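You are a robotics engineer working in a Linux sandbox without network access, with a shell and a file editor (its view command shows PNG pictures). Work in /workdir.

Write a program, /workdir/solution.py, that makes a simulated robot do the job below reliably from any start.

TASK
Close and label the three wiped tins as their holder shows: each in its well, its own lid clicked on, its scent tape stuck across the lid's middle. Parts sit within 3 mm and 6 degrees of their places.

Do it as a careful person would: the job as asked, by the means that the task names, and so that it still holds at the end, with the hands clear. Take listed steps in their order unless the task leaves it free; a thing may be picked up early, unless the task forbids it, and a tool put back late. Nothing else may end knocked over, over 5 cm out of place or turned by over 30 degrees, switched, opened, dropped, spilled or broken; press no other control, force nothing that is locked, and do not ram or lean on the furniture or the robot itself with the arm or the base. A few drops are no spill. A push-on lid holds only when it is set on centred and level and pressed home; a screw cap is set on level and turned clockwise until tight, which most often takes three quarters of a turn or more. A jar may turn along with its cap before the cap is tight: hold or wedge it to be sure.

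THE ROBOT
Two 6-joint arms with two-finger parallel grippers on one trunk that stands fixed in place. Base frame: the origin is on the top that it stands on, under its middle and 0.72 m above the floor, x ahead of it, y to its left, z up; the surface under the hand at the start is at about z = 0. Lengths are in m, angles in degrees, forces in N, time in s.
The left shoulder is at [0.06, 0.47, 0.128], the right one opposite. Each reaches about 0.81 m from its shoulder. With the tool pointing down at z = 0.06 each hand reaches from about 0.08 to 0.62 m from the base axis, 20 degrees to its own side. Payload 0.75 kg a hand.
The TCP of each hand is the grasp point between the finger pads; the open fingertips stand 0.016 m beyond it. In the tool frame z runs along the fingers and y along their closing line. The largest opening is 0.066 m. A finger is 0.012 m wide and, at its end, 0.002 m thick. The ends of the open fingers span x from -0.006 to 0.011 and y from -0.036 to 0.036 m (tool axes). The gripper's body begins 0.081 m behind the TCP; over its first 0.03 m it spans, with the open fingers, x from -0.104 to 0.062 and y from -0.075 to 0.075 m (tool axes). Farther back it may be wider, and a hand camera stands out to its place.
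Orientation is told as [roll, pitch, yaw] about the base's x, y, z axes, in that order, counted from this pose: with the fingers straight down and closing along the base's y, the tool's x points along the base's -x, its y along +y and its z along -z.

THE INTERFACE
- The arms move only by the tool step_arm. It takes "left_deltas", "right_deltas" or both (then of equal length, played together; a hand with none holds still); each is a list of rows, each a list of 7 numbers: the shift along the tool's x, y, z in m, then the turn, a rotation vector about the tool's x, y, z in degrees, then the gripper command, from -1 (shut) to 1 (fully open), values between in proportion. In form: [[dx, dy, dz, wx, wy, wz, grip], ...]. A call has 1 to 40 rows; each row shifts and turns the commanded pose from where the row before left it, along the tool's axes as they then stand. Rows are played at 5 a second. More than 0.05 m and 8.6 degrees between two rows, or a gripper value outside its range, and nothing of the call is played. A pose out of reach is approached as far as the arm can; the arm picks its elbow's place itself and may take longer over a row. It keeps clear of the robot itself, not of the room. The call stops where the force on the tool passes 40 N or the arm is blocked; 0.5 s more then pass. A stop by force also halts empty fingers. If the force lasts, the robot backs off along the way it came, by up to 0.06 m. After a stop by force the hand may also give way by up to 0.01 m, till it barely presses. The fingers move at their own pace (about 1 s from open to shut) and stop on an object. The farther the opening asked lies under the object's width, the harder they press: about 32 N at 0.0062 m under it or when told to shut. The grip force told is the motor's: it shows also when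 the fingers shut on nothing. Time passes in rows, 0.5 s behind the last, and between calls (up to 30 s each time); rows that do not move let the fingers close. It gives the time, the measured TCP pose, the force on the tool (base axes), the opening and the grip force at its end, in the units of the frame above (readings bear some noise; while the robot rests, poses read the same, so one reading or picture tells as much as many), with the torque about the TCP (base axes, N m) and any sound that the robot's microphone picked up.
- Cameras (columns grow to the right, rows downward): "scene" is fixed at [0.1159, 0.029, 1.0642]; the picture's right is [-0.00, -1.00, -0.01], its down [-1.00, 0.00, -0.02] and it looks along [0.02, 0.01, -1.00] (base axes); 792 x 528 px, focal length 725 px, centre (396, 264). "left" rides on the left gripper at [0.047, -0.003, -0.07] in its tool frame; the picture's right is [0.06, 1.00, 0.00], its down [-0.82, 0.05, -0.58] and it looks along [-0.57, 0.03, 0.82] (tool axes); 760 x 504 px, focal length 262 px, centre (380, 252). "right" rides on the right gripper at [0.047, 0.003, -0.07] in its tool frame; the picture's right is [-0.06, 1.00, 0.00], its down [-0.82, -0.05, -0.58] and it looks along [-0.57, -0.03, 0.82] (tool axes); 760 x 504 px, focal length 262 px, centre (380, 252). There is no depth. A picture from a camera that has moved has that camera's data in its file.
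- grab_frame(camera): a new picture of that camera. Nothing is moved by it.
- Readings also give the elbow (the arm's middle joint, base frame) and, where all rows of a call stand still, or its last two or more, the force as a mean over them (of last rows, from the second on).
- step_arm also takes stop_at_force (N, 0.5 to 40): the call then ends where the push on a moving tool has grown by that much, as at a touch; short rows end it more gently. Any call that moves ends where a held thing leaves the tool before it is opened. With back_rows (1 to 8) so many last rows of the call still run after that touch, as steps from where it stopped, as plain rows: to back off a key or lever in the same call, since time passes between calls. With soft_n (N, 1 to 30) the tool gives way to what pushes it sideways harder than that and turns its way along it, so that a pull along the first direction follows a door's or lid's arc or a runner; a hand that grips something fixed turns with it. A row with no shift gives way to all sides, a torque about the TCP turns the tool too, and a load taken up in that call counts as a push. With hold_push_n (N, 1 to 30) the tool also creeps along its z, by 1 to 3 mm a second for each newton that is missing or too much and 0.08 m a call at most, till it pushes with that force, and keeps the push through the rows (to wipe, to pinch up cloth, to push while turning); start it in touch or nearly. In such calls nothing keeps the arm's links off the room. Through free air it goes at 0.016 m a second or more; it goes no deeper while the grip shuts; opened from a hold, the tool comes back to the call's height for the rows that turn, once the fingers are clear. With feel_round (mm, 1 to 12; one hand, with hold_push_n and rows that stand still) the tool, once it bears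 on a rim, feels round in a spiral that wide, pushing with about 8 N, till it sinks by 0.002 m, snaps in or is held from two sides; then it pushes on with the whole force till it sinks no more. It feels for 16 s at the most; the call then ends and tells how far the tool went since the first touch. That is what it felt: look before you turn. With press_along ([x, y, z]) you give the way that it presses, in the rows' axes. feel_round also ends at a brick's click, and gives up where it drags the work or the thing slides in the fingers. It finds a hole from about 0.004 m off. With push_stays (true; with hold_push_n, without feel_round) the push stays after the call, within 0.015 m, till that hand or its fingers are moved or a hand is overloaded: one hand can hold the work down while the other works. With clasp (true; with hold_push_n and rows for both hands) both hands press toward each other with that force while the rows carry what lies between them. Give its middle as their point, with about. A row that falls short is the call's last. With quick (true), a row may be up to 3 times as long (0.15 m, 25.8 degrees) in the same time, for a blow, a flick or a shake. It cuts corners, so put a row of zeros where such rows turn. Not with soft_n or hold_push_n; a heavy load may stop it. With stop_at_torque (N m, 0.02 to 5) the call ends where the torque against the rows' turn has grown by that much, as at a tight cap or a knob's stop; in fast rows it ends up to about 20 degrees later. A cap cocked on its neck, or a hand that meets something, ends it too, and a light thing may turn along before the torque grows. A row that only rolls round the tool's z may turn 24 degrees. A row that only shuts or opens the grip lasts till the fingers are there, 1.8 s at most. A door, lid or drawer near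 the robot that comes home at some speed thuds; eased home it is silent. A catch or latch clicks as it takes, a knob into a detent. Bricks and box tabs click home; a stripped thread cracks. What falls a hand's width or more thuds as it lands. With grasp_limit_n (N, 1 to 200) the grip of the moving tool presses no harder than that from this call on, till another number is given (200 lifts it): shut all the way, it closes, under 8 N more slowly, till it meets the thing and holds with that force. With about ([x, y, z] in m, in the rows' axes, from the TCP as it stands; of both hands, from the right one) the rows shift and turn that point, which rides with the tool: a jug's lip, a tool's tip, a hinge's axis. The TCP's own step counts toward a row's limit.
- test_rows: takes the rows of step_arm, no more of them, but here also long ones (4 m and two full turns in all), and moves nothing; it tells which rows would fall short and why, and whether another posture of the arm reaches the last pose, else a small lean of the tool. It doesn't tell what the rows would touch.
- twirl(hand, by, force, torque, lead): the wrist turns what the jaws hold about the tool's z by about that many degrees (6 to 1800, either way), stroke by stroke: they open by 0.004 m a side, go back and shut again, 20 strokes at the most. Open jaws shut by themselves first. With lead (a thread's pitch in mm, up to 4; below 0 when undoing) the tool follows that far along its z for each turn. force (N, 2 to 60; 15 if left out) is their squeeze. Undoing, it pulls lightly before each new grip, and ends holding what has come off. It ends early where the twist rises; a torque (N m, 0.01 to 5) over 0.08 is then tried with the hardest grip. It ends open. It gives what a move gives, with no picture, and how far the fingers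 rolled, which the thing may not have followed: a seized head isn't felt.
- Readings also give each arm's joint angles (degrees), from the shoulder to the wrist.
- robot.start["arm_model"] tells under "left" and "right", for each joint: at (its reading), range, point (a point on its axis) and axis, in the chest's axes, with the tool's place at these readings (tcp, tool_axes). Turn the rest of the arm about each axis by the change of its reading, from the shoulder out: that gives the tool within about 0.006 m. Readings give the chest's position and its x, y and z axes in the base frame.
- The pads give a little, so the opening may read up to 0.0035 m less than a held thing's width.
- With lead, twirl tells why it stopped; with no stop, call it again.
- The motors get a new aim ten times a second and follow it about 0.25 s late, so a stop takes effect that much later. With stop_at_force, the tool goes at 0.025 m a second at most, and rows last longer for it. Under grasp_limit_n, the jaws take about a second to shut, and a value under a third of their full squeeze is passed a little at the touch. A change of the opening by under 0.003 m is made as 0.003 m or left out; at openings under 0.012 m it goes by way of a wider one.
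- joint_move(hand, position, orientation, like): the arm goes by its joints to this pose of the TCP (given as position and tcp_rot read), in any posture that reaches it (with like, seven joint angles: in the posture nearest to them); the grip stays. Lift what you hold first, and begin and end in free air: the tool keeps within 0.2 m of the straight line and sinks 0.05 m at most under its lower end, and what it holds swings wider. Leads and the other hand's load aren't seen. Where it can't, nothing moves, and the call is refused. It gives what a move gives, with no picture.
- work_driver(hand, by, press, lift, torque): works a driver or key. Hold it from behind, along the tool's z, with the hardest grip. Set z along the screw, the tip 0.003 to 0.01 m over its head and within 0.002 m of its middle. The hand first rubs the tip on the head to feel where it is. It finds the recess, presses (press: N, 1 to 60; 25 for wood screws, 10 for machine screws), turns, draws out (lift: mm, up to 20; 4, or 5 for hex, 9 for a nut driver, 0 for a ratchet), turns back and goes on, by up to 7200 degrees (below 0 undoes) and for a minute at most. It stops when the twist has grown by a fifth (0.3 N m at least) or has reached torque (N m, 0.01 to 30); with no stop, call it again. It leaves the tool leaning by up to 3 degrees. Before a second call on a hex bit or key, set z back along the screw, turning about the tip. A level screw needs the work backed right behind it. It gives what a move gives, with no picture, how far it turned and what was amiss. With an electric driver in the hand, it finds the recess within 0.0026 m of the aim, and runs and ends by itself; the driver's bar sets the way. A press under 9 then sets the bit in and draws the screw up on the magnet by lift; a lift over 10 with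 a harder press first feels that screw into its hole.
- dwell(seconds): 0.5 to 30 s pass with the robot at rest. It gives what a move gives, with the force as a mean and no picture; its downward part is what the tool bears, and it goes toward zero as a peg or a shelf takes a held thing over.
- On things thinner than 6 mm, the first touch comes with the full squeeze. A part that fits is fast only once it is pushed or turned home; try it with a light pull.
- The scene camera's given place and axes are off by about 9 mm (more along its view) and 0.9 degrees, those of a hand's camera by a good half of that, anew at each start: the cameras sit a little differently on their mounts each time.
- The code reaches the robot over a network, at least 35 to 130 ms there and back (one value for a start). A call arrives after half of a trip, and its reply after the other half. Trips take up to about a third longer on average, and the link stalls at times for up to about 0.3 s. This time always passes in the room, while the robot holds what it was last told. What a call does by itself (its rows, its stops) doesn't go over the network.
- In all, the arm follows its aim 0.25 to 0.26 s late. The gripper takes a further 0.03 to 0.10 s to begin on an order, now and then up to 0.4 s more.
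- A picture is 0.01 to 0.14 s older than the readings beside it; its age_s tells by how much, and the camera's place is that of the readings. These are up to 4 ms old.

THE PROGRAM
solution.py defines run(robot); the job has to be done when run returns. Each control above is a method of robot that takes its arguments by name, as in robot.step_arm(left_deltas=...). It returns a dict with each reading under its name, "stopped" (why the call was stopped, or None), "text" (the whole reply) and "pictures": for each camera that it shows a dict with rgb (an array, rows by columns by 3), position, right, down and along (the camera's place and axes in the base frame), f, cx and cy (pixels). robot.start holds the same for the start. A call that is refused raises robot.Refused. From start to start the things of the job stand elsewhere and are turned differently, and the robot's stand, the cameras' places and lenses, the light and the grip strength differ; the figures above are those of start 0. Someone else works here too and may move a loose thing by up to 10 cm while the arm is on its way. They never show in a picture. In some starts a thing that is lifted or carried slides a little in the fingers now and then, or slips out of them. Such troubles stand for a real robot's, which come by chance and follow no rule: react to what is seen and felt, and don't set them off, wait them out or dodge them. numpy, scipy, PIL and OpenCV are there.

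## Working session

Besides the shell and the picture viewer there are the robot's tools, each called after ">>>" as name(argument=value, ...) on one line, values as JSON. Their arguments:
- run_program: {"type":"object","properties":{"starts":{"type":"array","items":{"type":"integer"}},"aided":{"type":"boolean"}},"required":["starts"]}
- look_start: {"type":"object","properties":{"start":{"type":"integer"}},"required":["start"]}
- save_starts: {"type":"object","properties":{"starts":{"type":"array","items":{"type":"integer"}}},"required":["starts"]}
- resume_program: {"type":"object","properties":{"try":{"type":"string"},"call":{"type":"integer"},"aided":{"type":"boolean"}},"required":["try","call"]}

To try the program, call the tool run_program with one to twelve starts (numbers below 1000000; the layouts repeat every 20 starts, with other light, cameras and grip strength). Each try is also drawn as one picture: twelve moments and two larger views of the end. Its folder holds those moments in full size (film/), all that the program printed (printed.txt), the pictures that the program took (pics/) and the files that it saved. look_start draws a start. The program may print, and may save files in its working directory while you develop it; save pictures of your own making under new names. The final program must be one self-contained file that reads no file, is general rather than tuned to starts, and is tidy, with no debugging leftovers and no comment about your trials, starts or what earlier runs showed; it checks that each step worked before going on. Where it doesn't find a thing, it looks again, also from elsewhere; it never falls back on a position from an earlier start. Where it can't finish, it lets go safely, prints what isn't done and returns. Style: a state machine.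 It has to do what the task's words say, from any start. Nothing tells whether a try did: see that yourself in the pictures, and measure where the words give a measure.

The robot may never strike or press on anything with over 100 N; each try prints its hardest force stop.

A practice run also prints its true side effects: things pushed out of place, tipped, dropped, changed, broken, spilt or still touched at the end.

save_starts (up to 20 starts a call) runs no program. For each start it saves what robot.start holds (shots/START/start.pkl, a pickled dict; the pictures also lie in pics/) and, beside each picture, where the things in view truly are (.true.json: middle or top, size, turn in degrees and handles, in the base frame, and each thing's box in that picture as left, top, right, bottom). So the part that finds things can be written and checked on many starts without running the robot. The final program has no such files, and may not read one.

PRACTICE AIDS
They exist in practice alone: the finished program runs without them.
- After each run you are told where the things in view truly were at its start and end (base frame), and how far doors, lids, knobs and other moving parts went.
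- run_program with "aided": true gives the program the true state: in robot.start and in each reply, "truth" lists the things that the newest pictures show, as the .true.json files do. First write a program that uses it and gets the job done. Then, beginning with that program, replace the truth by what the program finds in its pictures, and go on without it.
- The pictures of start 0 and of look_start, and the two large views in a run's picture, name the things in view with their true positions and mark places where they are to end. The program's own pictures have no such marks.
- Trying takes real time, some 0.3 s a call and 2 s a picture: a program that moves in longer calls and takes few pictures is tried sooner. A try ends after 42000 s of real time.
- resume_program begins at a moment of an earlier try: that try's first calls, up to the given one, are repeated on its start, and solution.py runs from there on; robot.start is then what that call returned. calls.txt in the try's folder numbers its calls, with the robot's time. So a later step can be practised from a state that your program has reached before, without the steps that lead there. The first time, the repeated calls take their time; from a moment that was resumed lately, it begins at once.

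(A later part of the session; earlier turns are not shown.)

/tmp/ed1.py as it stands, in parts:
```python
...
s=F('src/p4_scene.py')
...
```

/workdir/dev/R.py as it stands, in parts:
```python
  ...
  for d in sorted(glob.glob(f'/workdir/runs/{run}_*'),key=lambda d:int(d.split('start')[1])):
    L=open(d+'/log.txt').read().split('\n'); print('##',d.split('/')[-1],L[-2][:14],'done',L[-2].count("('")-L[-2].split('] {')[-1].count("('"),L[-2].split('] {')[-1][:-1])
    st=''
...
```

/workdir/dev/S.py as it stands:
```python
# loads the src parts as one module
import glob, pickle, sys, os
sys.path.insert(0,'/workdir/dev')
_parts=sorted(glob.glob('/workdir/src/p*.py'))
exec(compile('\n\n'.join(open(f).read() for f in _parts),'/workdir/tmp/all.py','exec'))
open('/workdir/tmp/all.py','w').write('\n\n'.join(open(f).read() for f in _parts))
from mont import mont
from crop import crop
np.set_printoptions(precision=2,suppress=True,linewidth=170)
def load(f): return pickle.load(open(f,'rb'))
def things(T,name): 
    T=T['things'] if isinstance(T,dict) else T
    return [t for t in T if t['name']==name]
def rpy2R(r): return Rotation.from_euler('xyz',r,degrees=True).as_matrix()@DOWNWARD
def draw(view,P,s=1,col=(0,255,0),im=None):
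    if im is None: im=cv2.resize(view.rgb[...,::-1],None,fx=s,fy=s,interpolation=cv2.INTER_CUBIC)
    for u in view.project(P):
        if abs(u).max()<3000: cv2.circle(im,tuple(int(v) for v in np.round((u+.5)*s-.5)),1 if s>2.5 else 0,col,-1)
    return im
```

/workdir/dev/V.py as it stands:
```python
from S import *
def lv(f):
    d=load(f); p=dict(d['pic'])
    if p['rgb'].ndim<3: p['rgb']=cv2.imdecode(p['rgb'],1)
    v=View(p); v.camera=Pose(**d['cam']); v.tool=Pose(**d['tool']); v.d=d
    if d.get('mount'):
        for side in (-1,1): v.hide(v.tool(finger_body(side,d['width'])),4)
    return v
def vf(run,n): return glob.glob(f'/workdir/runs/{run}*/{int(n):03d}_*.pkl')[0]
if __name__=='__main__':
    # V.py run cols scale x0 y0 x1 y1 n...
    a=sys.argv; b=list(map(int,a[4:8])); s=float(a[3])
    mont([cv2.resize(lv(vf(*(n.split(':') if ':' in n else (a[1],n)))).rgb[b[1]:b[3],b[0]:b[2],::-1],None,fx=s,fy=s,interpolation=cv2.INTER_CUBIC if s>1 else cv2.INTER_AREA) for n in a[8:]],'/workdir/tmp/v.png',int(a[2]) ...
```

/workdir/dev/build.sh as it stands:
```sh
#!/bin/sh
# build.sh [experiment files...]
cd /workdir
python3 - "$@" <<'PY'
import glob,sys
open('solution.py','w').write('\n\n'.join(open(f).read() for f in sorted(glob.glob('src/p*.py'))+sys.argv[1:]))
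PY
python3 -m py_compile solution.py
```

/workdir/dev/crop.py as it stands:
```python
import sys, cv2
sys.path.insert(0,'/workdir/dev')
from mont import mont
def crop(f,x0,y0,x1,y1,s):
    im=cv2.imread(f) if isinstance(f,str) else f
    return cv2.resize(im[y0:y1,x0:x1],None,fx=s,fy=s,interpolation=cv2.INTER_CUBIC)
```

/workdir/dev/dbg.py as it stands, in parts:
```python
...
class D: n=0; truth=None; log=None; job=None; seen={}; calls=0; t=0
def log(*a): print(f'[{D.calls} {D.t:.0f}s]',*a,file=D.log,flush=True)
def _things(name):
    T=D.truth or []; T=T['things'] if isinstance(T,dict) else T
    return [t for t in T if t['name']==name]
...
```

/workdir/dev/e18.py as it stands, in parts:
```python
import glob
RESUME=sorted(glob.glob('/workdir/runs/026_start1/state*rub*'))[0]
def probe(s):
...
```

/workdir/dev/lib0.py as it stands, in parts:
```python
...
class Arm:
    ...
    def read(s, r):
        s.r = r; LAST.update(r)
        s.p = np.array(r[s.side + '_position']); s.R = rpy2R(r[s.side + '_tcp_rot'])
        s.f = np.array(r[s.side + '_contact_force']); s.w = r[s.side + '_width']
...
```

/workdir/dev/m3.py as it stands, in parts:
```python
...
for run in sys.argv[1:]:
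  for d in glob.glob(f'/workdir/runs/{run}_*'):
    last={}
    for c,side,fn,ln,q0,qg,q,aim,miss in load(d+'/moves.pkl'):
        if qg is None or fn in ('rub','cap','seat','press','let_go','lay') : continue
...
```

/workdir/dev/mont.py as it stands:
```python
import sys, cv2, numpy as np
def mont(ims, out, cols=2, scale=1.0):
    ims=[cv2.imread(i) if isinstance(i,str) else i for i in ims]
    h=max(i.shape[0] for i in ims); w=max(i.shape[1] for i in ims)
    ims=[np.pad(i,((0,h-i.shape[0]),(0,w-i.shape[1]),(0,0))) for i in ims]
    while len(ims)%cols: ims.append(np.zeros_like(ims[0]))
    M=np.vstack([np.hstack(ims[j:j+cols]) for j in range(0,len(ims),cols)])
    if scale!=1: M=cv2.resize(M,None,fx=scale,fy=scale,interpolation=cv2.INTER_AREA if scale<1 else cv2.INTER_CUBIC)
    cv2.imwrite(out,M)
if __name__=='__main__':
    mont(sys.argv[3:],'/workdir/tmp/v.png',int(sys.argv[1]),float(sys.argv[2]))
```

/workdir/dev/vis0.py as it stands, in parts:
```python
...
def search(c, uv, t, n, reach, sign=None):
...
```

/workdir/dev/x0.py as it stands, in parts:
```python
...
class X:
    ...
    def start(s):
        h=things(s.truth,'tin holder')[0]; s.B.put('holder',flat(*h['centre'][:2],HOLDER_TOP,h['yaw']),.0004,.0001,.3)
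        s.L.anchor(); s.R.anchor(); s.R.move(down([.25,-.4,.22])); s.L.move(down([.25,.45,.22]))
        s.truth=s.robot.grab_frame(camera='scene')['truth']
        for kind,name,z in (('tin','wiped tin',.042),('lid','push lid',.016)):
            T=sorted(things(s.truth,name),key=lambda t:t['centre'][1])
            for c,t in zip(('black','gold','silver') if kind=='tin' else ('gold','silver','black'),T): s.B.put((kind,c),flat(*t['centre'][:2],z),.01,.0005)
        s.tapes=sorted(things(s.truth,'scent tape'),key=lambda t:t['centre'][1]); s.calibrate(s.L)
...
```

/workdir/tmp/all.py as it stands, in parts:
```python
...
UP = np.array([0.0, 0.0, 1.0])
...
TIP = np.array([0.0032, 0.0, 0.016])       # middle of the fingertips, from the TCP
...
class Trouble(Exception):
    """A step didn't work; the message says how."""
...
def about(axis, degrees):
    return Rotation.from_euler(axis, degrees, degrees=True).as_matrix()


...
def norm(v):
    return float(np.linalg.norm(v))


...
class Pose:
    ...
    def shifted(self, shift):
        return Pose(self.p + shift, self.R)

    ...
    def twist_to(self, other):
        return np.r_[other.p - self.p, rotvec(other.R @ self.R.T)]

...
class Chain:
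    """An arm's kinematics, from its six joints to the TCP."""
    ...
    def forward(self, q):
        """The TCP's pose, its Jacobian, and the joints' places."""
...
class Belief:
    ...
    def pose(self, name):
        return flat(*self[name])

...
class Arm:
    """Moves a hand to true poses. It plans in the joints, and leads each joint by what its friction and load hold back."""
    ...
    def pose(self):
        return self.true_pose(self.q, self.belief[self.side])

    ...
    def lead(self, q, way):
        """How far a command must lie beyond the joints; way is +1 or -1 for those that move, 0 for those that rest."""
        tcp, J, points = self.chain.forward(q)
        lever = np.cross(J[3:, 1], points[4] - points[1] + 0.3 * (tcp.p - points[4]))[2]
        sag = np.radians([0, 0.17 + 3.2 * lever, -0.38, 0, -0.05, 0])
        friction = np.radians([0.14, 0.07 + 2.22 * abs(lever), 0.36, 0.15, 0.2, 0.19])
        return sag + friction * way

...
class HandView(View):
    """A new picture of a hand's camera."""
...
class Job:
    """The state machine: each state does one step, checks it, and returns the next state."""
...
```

```bash
cd /workdir && cat > dev/m4.py <<'EOF'
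from S import *
import re
np.set_printoptions(precision=1)
for run in sys.argv[1:]:
  for d in sorted(glob.glob(f'/workdir/runs/{run}_*')):
    M=load(d+'/moves.pkl'); L=open(d+'/log.txt').read()
    for f in sorted(glob.glob(d+'/state*rub*')):
        c=int(f.split('_')[-2]); J=load(f)['job']; R=about('z',J['azimuth'])
        mv=[m for m in M if m[0]==c][0]; prev=[m for m in M if m[0]<c and m[1]=='right'][-1]
        rest=L[L.index(f'[{c} '):]; rest=rest[rest.index('== rub'):]; t=re.search(r'track (\[.*?\]|None)',rest)
        last=re.findall(r'track (\[.*?\]|None)',L[:L.index(rest)])[-1]
        pin=[m for m in M if m[0]>c and m[1]=='left'][2]
        print(d[-7:],J['name'][1],'az',J['azimuth'],J.get('tilt'),'hand',-mv[8][:3]@R*1e3,'hover',-prev[8][:3]@R*1e3,'pin',-pin[8][:3]@R*1e3,'tape',t and t.group(1))
EOF
python3 dev/m4.py 030; grep -h "press 0.000\|snap" runs/030_start{1,3,11,17,19}/log.txt | cut -c1-110 | awk '/press/{p=$0} /snap/{print p, "|", $1}' | head -20
```

```text
_start1 0 az 75 52 hand [ 1.4 -1.   2.4] hover [-1.  -0.2 -0.8] pin [-1.  -0.8  5.3] tape [-1.7 -1.2  0.1 -0.1 -0.   3.2]
_start1 1 az 45 45 hand [2.2 1.5 2.2] hover [-0.7  0.  -0.6] pin [0.8 0.  6.8] tape [-0.1 -0.   0.2 -0.2 -0.  -1.2]
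_start1 2 az 45 45 hand [2.2 0.8 1.9] hover [-0.4 -0.4 -0.2] pin [0.2 1.2 5.4] tape [-0.2  0.2  0.  -0.1 -0.  -1.2]
start11 0 az 90 45 hand [ 1.7 -0.7  2.8] hover [ 0.1 -0.2 -0.4] pin [-2.1 -0.3  5.2] tape [-0.3 -0.8 -0.  -0.  -0.  -1.5]
start11 1 az 90 45 hand [ 1.6 -1.4  2.6] hover [ 0.5 -0.2  0.1] pin [-2.7 -1.1  5. ] tape [ 0.1 -0.5  0.1 -0.1 -0.  -1.1]
start11 2 az 75 52 hand [ 2.1 -1.7  4.8] hover [ 0.4 -0.  -0. ] pin [-1.9 -1.9  5.1] tape [-1.9 -1.7  0.  -0.1 -0.   2.5]
start17 0 az 75 45 hand [0.5 0.4 2.8] hover [-0.5  0.  -2. ] pin [-0.2 -2.1  5. ] tape [-3.2 -0.2  0.  -0.1 -0.   1.5]
start17 2 az 60 45 hand [0.1 0.4 3.5] hover [-0.5  0.3 -0. ] pin [ 1.5 -0.4  7. ] tape [-1.3 -0.2  0.1 -0.1 -0.  -0.1]
start19 0 az 45 45 hand [ 0.9 -0.   2.6] hover [-0.6  0.6 -0.6] pin [ 1.7 -3.9  4.3] tape [-0.3  0.2  0.1 -0.1 -0.  -0.6]
start19 1 az 45 45 hand [1.  1.1 2.3] hover [ 0.2  0.2 -0.5] pin [ 0.9 -2.5  4.4] tape [ 0.2  0.3  0.1 -0.1 -0.  -3.6]
_start3 0 az 75 52 hand [ 2.2 -0.9  3.3] hover [ 0.3  0.1 -0.4] pin [-0.9 -1.2  4.6] tape [ 0.6 -2.1  0.1 -0.2 -0.  -0.6]
_start3 1 az 60 45 hand [2.3 0.8 2.7] hover [-0.1  0.5 -0.7] pin [-1.  -0.6  4.8] tape [ 1.9  0.8  0.2 -0.2  0.  -2.1]
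[184 214s]   press 0.000 [2.0, -2.3, 5.6] [259.2 154.8  52.2] | [186
[224 263s]   press 0.000 [2.2, -3.7, 7.8] [270.2  77.3  52. ] | [226
[269 316s]   press 0.000 [4.2, -6.1, 8.7] [280.7  -1.8  51.8] | [272
[237 289s]   press 0.000 [0.7, -3.0, 5.4] [222.5 116.9  52.8] | [239
[284 346s]   press 0.000 [1.8, -5.4, 9.0] [220.   40.2  51.6] | [288
[167 211s]   press 0.000 [0.3, -1.5, 5.1] [128.1  39.8  52.9] | [170
[213 268s]   press 0.000 [0.5, -2.9, 4.7] [206.8  50.3  52.7] | [217
[264 330s]   press 0.000 [2.0, -3.1, 5.1] [287.6  60.9  52.5] | [267
[180 212s]   press 0.000 [1.8, -2.7, 6.5] [234.6 215.3  52.6] | [183
[230 267s]   press 0.000 [-0.2, -2.5, 5.3] [231.4 135.2  52.9] | [233
[281 326s]   press 0.000 [1.8, -4.1, 6.7] [226.   55.4  51.9] | [284
[267 315s]   press 0.000 [0.6, -2.2, 5.2] [269.6 132.1  52.5] | [270
[319 377s]   press 0.000 [1.6, -4.2, 5.1] [272.8  51.   51.9] | [323
```

```bash
cd /workdir && ls runs/030_start17/state*lay* runs/030_start1/state*lay* runs/030_start11/state*lay* runs/030_start3/state*lay*; cat > dev/e19.py <<'EOF'
import glob
RESUME=sorted(glob.glob('/workdir/runs/030_start17/state*lay*'))[0]
_mv=Arm.move
def mv(s,*goals,**k):
    if len(goals)<9: return _mv(s,*goals,**k)
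    J=D.job; R=about('z',J.azimuth); lid=J.belief.pose(('lid',J.name[1])).p
    for d in np.arange(0,.0231,.0025):
        g=goals[0].shifted(-UP*d); _mv(s,g,pace=.003); v=HandView(J.left)
        T=_things('scent tape'); t=min(T,key=lambda t:norm(np.array(t['centre'])-lid))
        print('%.1f'%(d*1e3),'err',-s.pose.twist_to(g)[:3]@R*1e3,'tip',(s.pose(TIP)-lid)@R*1e3,t['centre'],t['foot_top_z'],t['tilt'],D.n-1)
    raise Trouble('stop')
Arm.move=mv
Job.recover=lambda s: None
EOF
dev/build.sh dev/dbg.py dev/e19.py
```

```text
runs/030_start1/state_0296_lay.pkl
runs/030_start1/state_0372_lay.pkl
runs/030_start1/state_0438_lay.pkl
runs/030_start11/state_0291_lay.pkl
runs/030_start11/state_0353_lay.pkl
runs/030_start11/state_0422_lay.pkl
runs/030_start17/state_0314_lay.pkl
runs/030_start17/state_0440_lay.pkl
runs/030_start3/state_0316_lay.pkl
runs/030_start3/state_0394_lay.pkl
```

>>> resume_program(try="030_start17", call=314, aided=true)

```text
start 17: the program ran to its end; ended at 408 s after 47 calls; force stops 0; side effects: scent tape fig is still touched; picture: runs/031_start17/film.png
truly, at the start (base frame, m): tin holder middle [0.214, 0.137, 0.011], turned -92.0 degrees; wiped tin middle [0.295, 0.44, 0.023], turned -89.0 degrees; scent tape middle [0.17, -0.129, 0.07], turned -2.0 degrees; wiped tin middle [0.296, 0.364, 0.023], turned -89.0 degrees; scent tape middle [0.179, -0.033, 0.07], turned -9.0 degrees; wiped tin middle [0.293, 0.516, 0.023], turned -89.0 degrees; scent tape middle [0.174, -0.081, 0.07], turned -4.0 degrees; push lid middle [0.216, 0.363, 0.01], turned -89.0 degrees; push lid middle [0.213, 0.514, 0.01], turned -89.0 degrees; push lid middle [0.215, 0.439, 0.01], turned -89.0 degrees; tape block middle [0.202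, -0.083, 0.035], turned -95.0 degrees; paper tissue middle [0.365, -0.037, 0.0], its own corners [[0.293, -0.023, 0.0], [0.347, -0.108, 0.0], [0.437, -0.051, 0.0], [0.383, 0.034, 0.0]], 100% lying open; scale light button middle [0.412, 0.083, 0.024], slid to -0.0 (shut 0.0, open 0.001); scale tare button middle [0.41, 0.1, 0.024], slid to -0.0 (shut 0.0, open 0.001); scale power button middle [0.407, 0.117, 0.024], slid to -0.0 (shut 0.0, open 0.001); rag middle [0.45, 0.025, 0.009], its own corners [[0.404, 0.058, 0.005], [0.423, -0.006, 0.001], [0.489, -0.009, 0.005], [0.488, 0.057, 0.006]], 56% lying open
truly, at the end (base frame, m): tin holder middle [0.215, 0.136, 0.011], turned -92.0 degrees; wiped tin middle [0.232, 0.217, 0.03], turned -96.0 degrees; scent tape middle [0.235, 0.226, 0.056], turned 73.0 degrees; wiped tin middle [0.229, 0.135, 0.029], turned -132.0 degrees; scent tape middle [0.179, -0.033, 0.07], turned -9.0 degrees; wiped tin middle [0.225, 0.054, 0.029], turned -142.0 degrees; scent tape middle [0.174, -0.08, 0.07], turned -4.0 degrees; push lid middle [0.232, 0.217, 0.044], turned -99.0 degrees; push lid middle [0.229, 0.135, 0.044], turned 163.0 degrees; push lid middle [0.225, 0.054, 0.044], turned -140.0 degrees; crumpled tissue middle [0.305, 0.274, 0.009], its own corners [[0.278, 0.311, 0.006], [0.284, 0.247, 0.0], [0.332, 0.244, 0.0], [0.326, 0.299, 0.001]], 61% lying open; lighter middle [0.394, 0.318, 0.006], turned -60.0 degrees; scale power button middle [0.407, 0.117, 0.024], slid to -0.0 (shut 0.0, open 0.001); scale tare button middle [0.41, 0.1, 0.024], slid to -0.0 (shut 0.0, open 0.001); scale light button middle [0.412, 0.083, 0.024], slid to -0.0 (shut 0.0, open 0.001); enamel tray middle [0.255, 0.439, 0.005], turned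 -89.0 degrees
truly, parts that move: scale light button slides from 0 (shut) to 1 (open) mm: -0 at the start, -0 to -0 on the way, -0 at the end; scale tare button slides from 0 (shut) to 1 (open) mm: -0 at the start, -0 to -0 on the way, -0 at the end; scale power button slides from 0 (shut) to 1 (open) mm: -0 at the start, -0 to -0 on the way, -0 at the end; lighter button slides from 0 (shut) to 4 (open) mm: -0 at the start, -0 to -0 on the way, -0 at the end
0.0 err [-1.1  0.9 -2.2] tip [-9.6 -5.6 29.6] [0.232, 0.221, 0.067] [0.05, 0.083] 42 56
2.5 err [-0.1 -0.3  0.8] tip [-8.6 -7.  30.2] [0.234, 0.222, 0.067] [0.05, 0.084] 44 57
5.0 err [-1.  -0.8 -3.5] tip [-9.5 -7.4 23.3] [0.235, 0.223, 0.063] [0.05, 0.077] 32 58
7.5 err [ 0.9 -0.6  1.5] tip [-7.4 -7.3 25.9] [0.235, 0.224, 0.065] [0.05, 0.079] 36 59
10.0 err [ 0.1 -0.4 -2.6] tip [-8.3 -7.1 19.2] [0.235, 0.225, 0.061] [0.05, 0.073] 26 60
12.5 err [ 0.1 -0.6 -0.4] tip [-8.4 -7.2 18.9] [0.235, 0.225, 0.061] [0.049, 0.072] 25 61
15.0 err [-0.2  0.1 -1.2] tip [-8.7 -6.5 15.6] [0.234, 0.226, 0.059] [0.05, 0.069] 18 62
17.5 err [0.2 0.5 1.4] tip [-8.2 -6.1 15.7] [0.234, 0.226, 0.059] [0.05, 0.069] 17 63
20.0 err [-1.4 -0.  -1.7] tip [-9.9 -6.7 10.1] [0.235, 0.225, 0.056] [0.05, 0.063] 4 64
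22.5 err [-0.5  0.1 -0.3] tip [-8.9 -6.5  9. ] [0.235, 0.226, 0.056] [0.05, 0.062] 1 65
lay: stop
```

```bash
cd /workdir && grep "track\|plan" runs/031_start17/log.txt | cut -c1-200; grep -n "track\|plan\|grip right" runs/030_start17/log.txt | head -8 | cut -c1-200; python3 dev/V.py 031_start17 4 1.6 230 60 530 260 53 55 56 58 60 62 64 65
```

```text
[316 371s]   plan (6.247080478942668, 75, 45) swing 0
[320 379s]   track [-0.8 -0.9  0.9 -1.   0.4 -2.1] q 0.94 (array([233.6, 221.9,  79.3]), 50, 72) T[233. 220.  79.] z[0.06, 0.097] tilt50 yaw72.0 lid [231.6 217.5  49.8] T[231. 216.  44.] z[0.038, 0.05
[325 383s]   track [ 0.4  1.   0.5 -0.1  0.  -3.2] q 0.96 (array([232.5, 223.9,  74.5]), 50, 70) T[232. 222.  74.] z[0.055, 0.092] tilt50 yaw69.0 lid [231.6 217.5  49.8] T[231. 216.  44.] z[0.038, 0.0
[332 389s]   track [ 0.8  0.3  0.3  0.3  0.5 -2.2] q 0.97 (array([233.3, 223.4,  72.2]), 51, 71) T[233. 221.  71.] z[0.053, 0.09] tilt50 yaw71.0 lid [231.6 217.5  49.8] T[231. 216.  44.] z[0.038, 0.05
[338 394s]   track [ 0.4  2.   0.2  0.3  0.2 -5.7] q 0.97 (array([231.2, 224.2,  74.5]), 50, 66) T[231. 222.  73.] z[0.055, 0.092] tilt50 yaw66.0 lid [231.6 217.5  49.8] T[231. 216.  44.] z[0.038, 0.0
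[341 397s]   track [ 0.1 -0.7  0.   0.1  0.3 -0.1] q 0.97 (array([233.5, 223.1,  74. ]), 50, 75) T[233. 221.  73.] z[0.055, 0.091] tilt50 yaw75.0 lid [231.6 217.5  49.8] T[231. 216.  44.] z[0.038, 0.0
213:[312 366s]   grip right 0 0.0 27.0 [ 152.  -126.1   76.3]
219:[316 371s]   plan (6.288797233891279, 75, 45) swing 0
224:[320 379s]   track [-0.4 -0.8  0.7 -1.1  0.6 -2.3] q 0.92 (array([233.3, 221.8,  78.9]), 51, 71) T[233. 220.  79.] z[0.06, 0.097] tilt51 yaw71.0 lid [231.7 217.4  49.9] T[231. 216.  44.] z[0.038, 
226:[327 385s]   track [-0.3  0.2  0.4 -0.3  0.1 -0. ] q 0.97 (array([233. , 223. ,  72.7]), 50, 75) T[233. 221.  72.] z[0.054, 0.09] tilt50 yaw75.0 lid [231.7 217.4  49.9] T[231. 216.  44.] z[0.038, 
230:[348 420s]   track [-3.2 -0.2  0.  -0.1 -0.   1.5] q 0.96 (array([229.5, 214.2,  50.9]), 0, 76) T[229. 212.  50.] z[0.05, 0.05] tilt0 yaw77.0 lid [231.7 217.4  49.9] T[230. 215.  44.] z[0.038, 0.0
307:[438 553s]   grip right 0 0.0 27.0 [156.4 -78.2  76.4]
313:[442 559s]   plan (5.824326255475701, 60, 45) swing 0
318:[446 566s]   track [-1.3  1.5  1.2 -1.6 -0.4 -3.7] q 0.77 (array([225. ,  60.3,  81.8]), 50, 54) T[225.  59.  82.] z[0.063, 0.101] tilt50 yaw53.0 lid [224.4  55.5  50. ] T[225.  54.  44.] z[0.038,
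```

View /workdir/tmp/v.png

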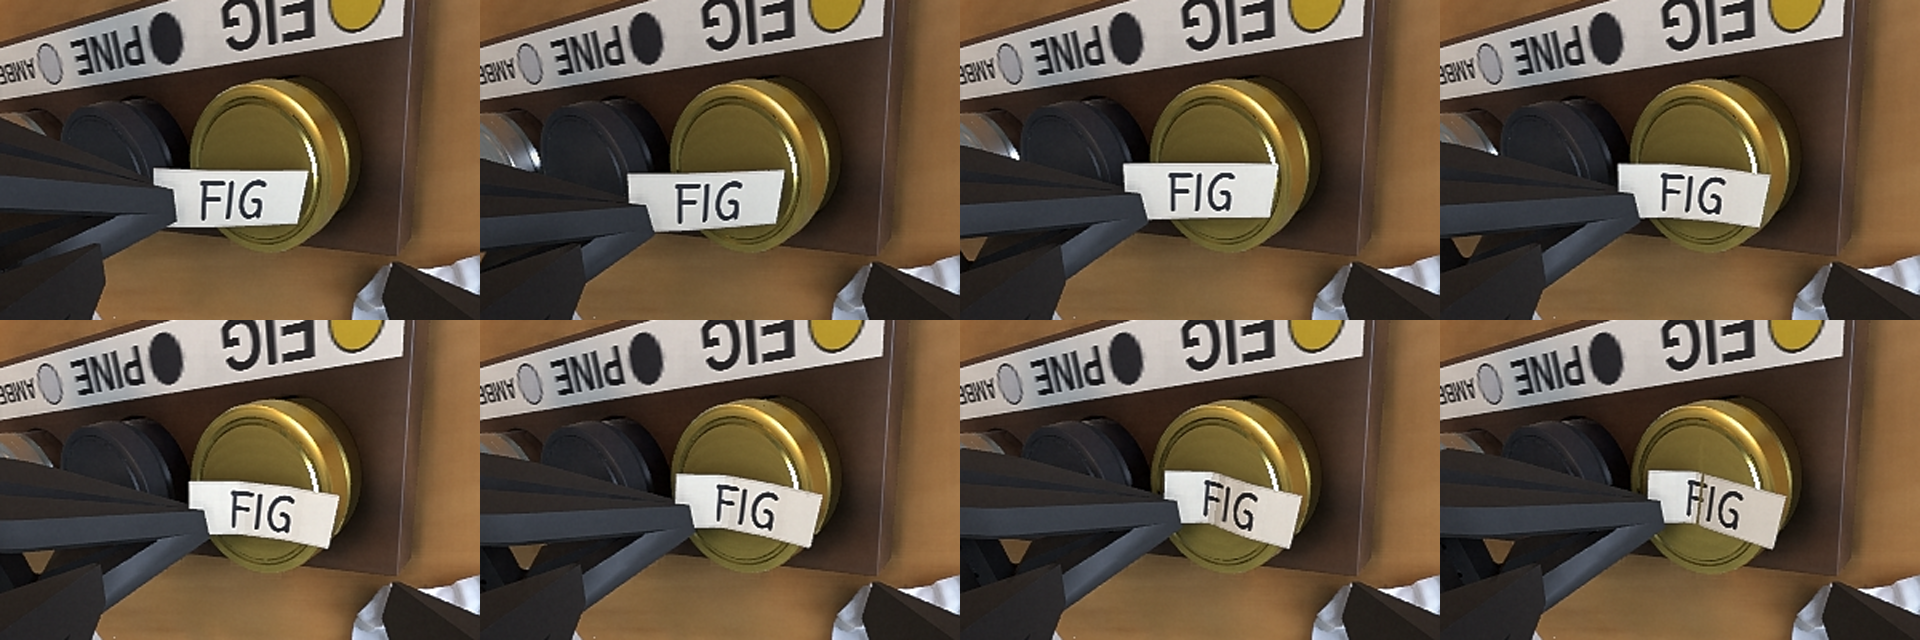

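```bash
cd /workdir && cat > dev/m5.py <<'EOF'
from S import *
np.set_printoptions(precision=2)
st=load('/workdir/shots/0/start.pkl')
class A: pass
arms={}
for side in ('left','right'):
    a=A(); a.chain=Chain(st['arm_model'][side],np.array(st['chest position'])); arms[side]=a
R=[]
for run in sys.argv[1:]:
  for d in sorted(glob.glob(f'/workdir/runs/{run}_*')):
    for c,side,fn,ln,q0,qg,q,aim,miss in load(d+'/moves.pkl'):
        if qg is None or fn in ('rub','cap','seat','push_on','let_go','lay') : continue
        tcp,J,pts=arms[side].chain.forward(q); lever=np.cross(J[3:,1],pts[4]-pts[1]+.3*(tcp.p-pts[4]))[2]
        for j in (1,2):
            dq=np.degrees(q-q0)[j]; want=np.degrees(qg-q0)[j]
            if abs(want)<.07 or (fn not in ('settle','mv','rise') and abs(dq)<3): continue
            w=np.sign(want); r=np.degrees(aim-q-Arm.lead(arms[side],q,w*np.ones(6)))[j]
            if abs(r)<1: R.append((j,side=='left',w,lever,r,abs(want),int(d.split('start')[1]),abs(dq)>.04))
R=np.array(R)
for j in (1,2):
  for w in (1,-1):
    for lo,hi in ((0,.4),(.4,2),(2,999)):
        s=f'j{j+1} w{w:+d} want {lo}-{hi}: '
        for l0,l1 in ((-.7,-.48),(-.48,-.38),(-.38,-.28),(-.28,0),(0,.28),(.28,.38),(.38,.48),(.48,.7)):
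            m=(R[:,0]==j)&(R[:,2]==w)&(R[:,3]>l0)&(R[:,3]<=l1)&(R[:,5]>lo)&(R[:,5]<=hi)
            if m.sum()>2: s+='[%.2f n%d %+.2f sd%.2f mv%.1f] '%(R[m,3].mean(),m.sum(),R[m,4].mean(),R[m,4].std(),R[m,7].mean())
        print(s)
for s in np.unique(R[:,6]):
    print(int(s),*['%s j%d w%+d %+.2f'%('RL'[l],j+1,w,R[(R[:,6]==s)&(R[:,1]==l)&(R[:,0]==j)&(R[:,2]==w)&(R[:,5]>.4),4].mean()) for l in (0,1) for j in (1,2) for w in (1,-1)])
EOF
cd dev; python3 m5.py 030 031
```

```text
j2 w+1 want 0-0.4: [-0.55 n36 +0.03 sd0.14 mv0.8] [-0.43 n41 +0.07 sd0.13 mv0.8] [-0.32 n49 +0.01 sd0.11 mv0.9] [-0.23 n95 +0.15 sd0.14 mv0.7] 
j2 w+1 want 0.4-2: [-0.54 n8 +0.14 sd0.25 mv0.9] [-0.42 n18 +0.10 sd0.16 mv1.0] [-0.32 n16 +0.23 sd0.39 mv0.9] [-0.21 n16 +0.16 sd0.22 mv1.0] 
j2 w+1 want 2-999: [-0.51 n50 +0.13 sd0.24 mv1.0] [-0.43 n48 +0.07 sd0.15 mv1.0] [-0.32 n79 +0.06 sd0.17 mv1.0] [-0.22 n74 +0.23 sd0.19 mv1.0] 
j2 w-1 want 0-0.4: [-0.53 n52 -0.03 sd0.14 mv0.7] [-0.43 n58 -0.14 sd0.16 mv0.6] [-0.32 n75 -0.19 sd0.14 mv0.4] [-0.22 n31 -0.16 sd0.15 mv0.5] 
j2 w-1 want 0.4-2: [-0.51 n25 +0.05 sd0.19 mv1.0] [-0.43 n127 -0.03 sd0.20 mv1.0] [-0.33 n63 -0.11 sd0.17 mv1.0] 
j2 w-1 want 2-999: [-0.43 n18 -0.05 sd0.16 mv1.0] [-0.31 n66 -0.15 sd0.23 mv1.0] [-0.21 n155 -0.03 sd0.27 mv1.0] 
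j3 w+1 want 0-0.4: [-0.53 n31 +0.02 sd0.31 mv0.8] [-0.43 n71 +0.12 sd0.19 mv0.7] [-0.31 n93 +0.22 sd0.17 mv0.8] [-0.22 n87 +0.18 sd0.16 mv0.8] 
j3 w+1 want 0.4-2: [-0.55 n15 -0.19 sd0.35 mv1.0] [-0.44 n24 +0.23 sd0.25 mv1.0] [-0.33 n19 +0.25 sd0.20 mv1.0] [-0.22 n5 +0.34 sd0.11 mv1.0] 
j3 w+1 want 2-999: [-0.51 n9 -0.26 sd0.31 mv1.0] [-0.41 n17 -0.15 sd0.39 mv1.0] [-0.31 n66 +0.10 sd0.24 mv1.0] [-0.21 n143 -0.02 sd0.31 mv1.0] 
j3 w-1 want 0-0.4: [-0.55 n37 -0.16 sd0.28 mv0.8] [-0.42 n49 -0.17 sd0.20 mv0.7] [-0.32 n28 -0.11 sd0.25 mv0.7] [-0.22 n29 -0.10 sd0.14 mv0.7] 
j3 w-1 want 0.4-2: [-0.53 n38 -0.21 sd0.42 mv1.0] [-0.43 n116 -0.25 sd0.29 mv1.0] [-0.33 n73 -0.03 sd0.30 mv1.0] [-0.22 n33 -0.12 sd0.22 mv1.0] 
j3 w-1 want 2-999: [-0.51 n58 -0.18 sd0.54 mv1.0] [-0.43 n72 -0.20 sd0.28 mv1.0] [-0.32 n70 -0.10 sd0.29 mv1.0] [-0.22 n46 -0.17 sd0.22 mv1.0] 
1 R j2 w+1 -0.06 R j2 w-1 -0.01 R j3 w+1 +0.05 R j3 w-1 -0.11 L j2 w+1 +0.12 L j2 w-1 +0.03 L j3 w+1 +0.04 L j3 w-1 -0.33
3 R j2 w+1 +0.04 R j2 w-1 -0.35 R j3 w+1 +0.11 R j3 w-1 +0.02 L j2 w+1 +0.20 L j2 w-1 +0.13 L j3 w+1 -0.09 L j3 w-1 -0.34
11 R j2 w+1 +0.21 R j2 w-1 -0.13 R j3 w+1 +0.15 R j3 w-1 +0.07 L j2 w+1 +0.22 L j2 w-1 -0.08 L j3 w+1 -0.00 L j3 w-1 -0.39
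17 R j2 w+1 +0.15 R j2 w-1 +0.09 R j3 w+1 -0.36 R j3 w-1 -0.15 L j2 w+1 +0.19 L j2 w-1 -0.07 L j3 w+1 -0.01 L j3 w-1 -0.27
18 R j2 w+1 -0.01 R j2 w-1 -0.14 R j3 w+1 +0.01 R j3 w-1 +0.19 L j2 w+1 +0.11 L j2 w-1 -0.03 L j3 w+1 +0.10 L j3 w-1 +0.17
19 R j2 w+1 +0.13 R j2 w-1 -0.27 R j3 w+1 -0.04 R j3 w-1 -0.16 L j2 w+1 +0.05 L j2 w-1 -0.24 L j3 w+1 +0.26 L j3 w-1 -0.08
```

```bash
cd /workdir && cat > dev/m6.py <<'EOF'
from S import *
np.set_printoptions(precision=2)
st=load('/workdir/shots/0/start.pkl')
class A: pass
arms={}
for side in ('left','right'):
    a=A(); a.chain=Chain(st['arm_model'][side],np.array(st['chest position'])); arms[side]=a
seqs=[]
for run in sys.argv[1:]:
  for d in sorted(glob.glob(f'/workdir/runs/{run}_*')):
    for sd in arms:
      S=[]
      for c,side,fn,ln,q0,qg,q,aim,miss in load(d+'/moves.pkl'):
        if side!=sd or qg is None or fn in ('rub','cap','seat','push_on','let_go','lay') : continue
        tcp,J,pts=arms[side].chain.forward(q); com=pts[4]+.3*(tcp.p-pts[4])
        lev=[np.cross(J[3:,k],com-pts[k])[2] for k in (1,3-1)]; l5=np.cross(J[3:,4],tcp.p-pts[4])[2]; l4=np.cross(J[3:,3],tcp.p-pts[3])[2]
        want=np.degrees(qg-q0); w=np.sign(want)*(abs(want)>.07); lag=np.degrees(aim-q); r=lag-np.degrees(Arm.lead(arms[side],q,w))
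        ok=(w!=0)&(abs(r)<1)&((fn in('settle','mv','rise'))|(abs(want)>3))
        S.append((fn,w,r,ok,lev+[l4,l5],lag,q,abs(np.degrees(q-q0))>.04))
      seqs.append(S)
al=sum(seqs,[])
for j,k in ((1,0),(2,1),(3,2),(4,3)):
    X=np.array([[1,s[4][k],s[1][j],s[1][j]*abs(s[4][k])] for s in al if s[3][j] and s[7][j]]); y=np.array([s[5][j] for s in al if s[3][j] and s[7][j]]); r=np.array([s[2][j] for s in al if s[3][j] and s[7][j]])
    b=np.linalg.lstsq(X,y,rcond=None)[0]; print('j',j+1,b,'lever range',np.percentile(X[:,1],[5,50,95]),'rms now %.3f fit %.3f'%(np.sqrt(np.mean(r**2)),(y-X@b).std()))
for g,cross,only in ((0,0,0),(.3,0,0),(.5,0,0),(.3,.2,0),(.4,.3,0),(.5,.3,0),(.7,.4,0),(.5,.3,1)):
    E=[[] for _ in range(6)]
    for S in seqs:
        b=np.zeros((6,3))
        for fn,w,r,ok,lev,lag,q,mv in S:
            for j in np.nonzero(ok)[0]:
                e=r[j]-b[j,int(w[j])]
                if fn in('settle','mv'): E[j].append(e)
                if fn in('settle','mv') or not only: b[j,int(w[j])]+=g*e; b[j,-int(w[j])]+=cross*e
    print(g,cross,only,np.array([np.sqrt(np.mean(np.square(e))) for e in E]))
EOF
cd dev; python3 m6.py 030 031 026
```

```text
j 2 [0.29 3.54 0.2  2.06] lever range [-0.53 -0.32 -0.19] rms now 0.249 fit 0.233
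j 3 [ 0.29  2.48  0.51 -0.26] lever range [-0.31 -0.28 -0.23] rms now 0.326 fit 0.305
j 4 [0.02 2.06 0.12 0.26] lever range [-0.11 -0.01  0.06] rms now 0.255 fit 0.233
j 5 [ 0.    0.52  0.22 -0.46] lever range [-0.11 -0.    0.05] rms now 0.267 fit 0.260
0 0 0 [0.21 0.25 0.3  0.25 0.22 0.31]
0.3 0 0 [0.16 0.15 0.2  0.25 0.21 0.3 ]
0.5 0 0 [0.16 0.16 0.2  0.26 0.22 0.31]
0.3 0.2 0 [0.15 0.15 0.19 0.25 0.21 0.3 ]
0.4 0.3 0 [0.15 0.15 0.19 0.25 0.21 0.3 ]
0.5 0.3 0 [0.15 0.15 0.19 0.26 0.21 0.31]
0.7 0.4 0 [0.16 0.16 0.2  0.28 0.23 0.33]
0.5 0.3 1 [0.16 0.16 0.19 0.26 0.2  0.31]
```

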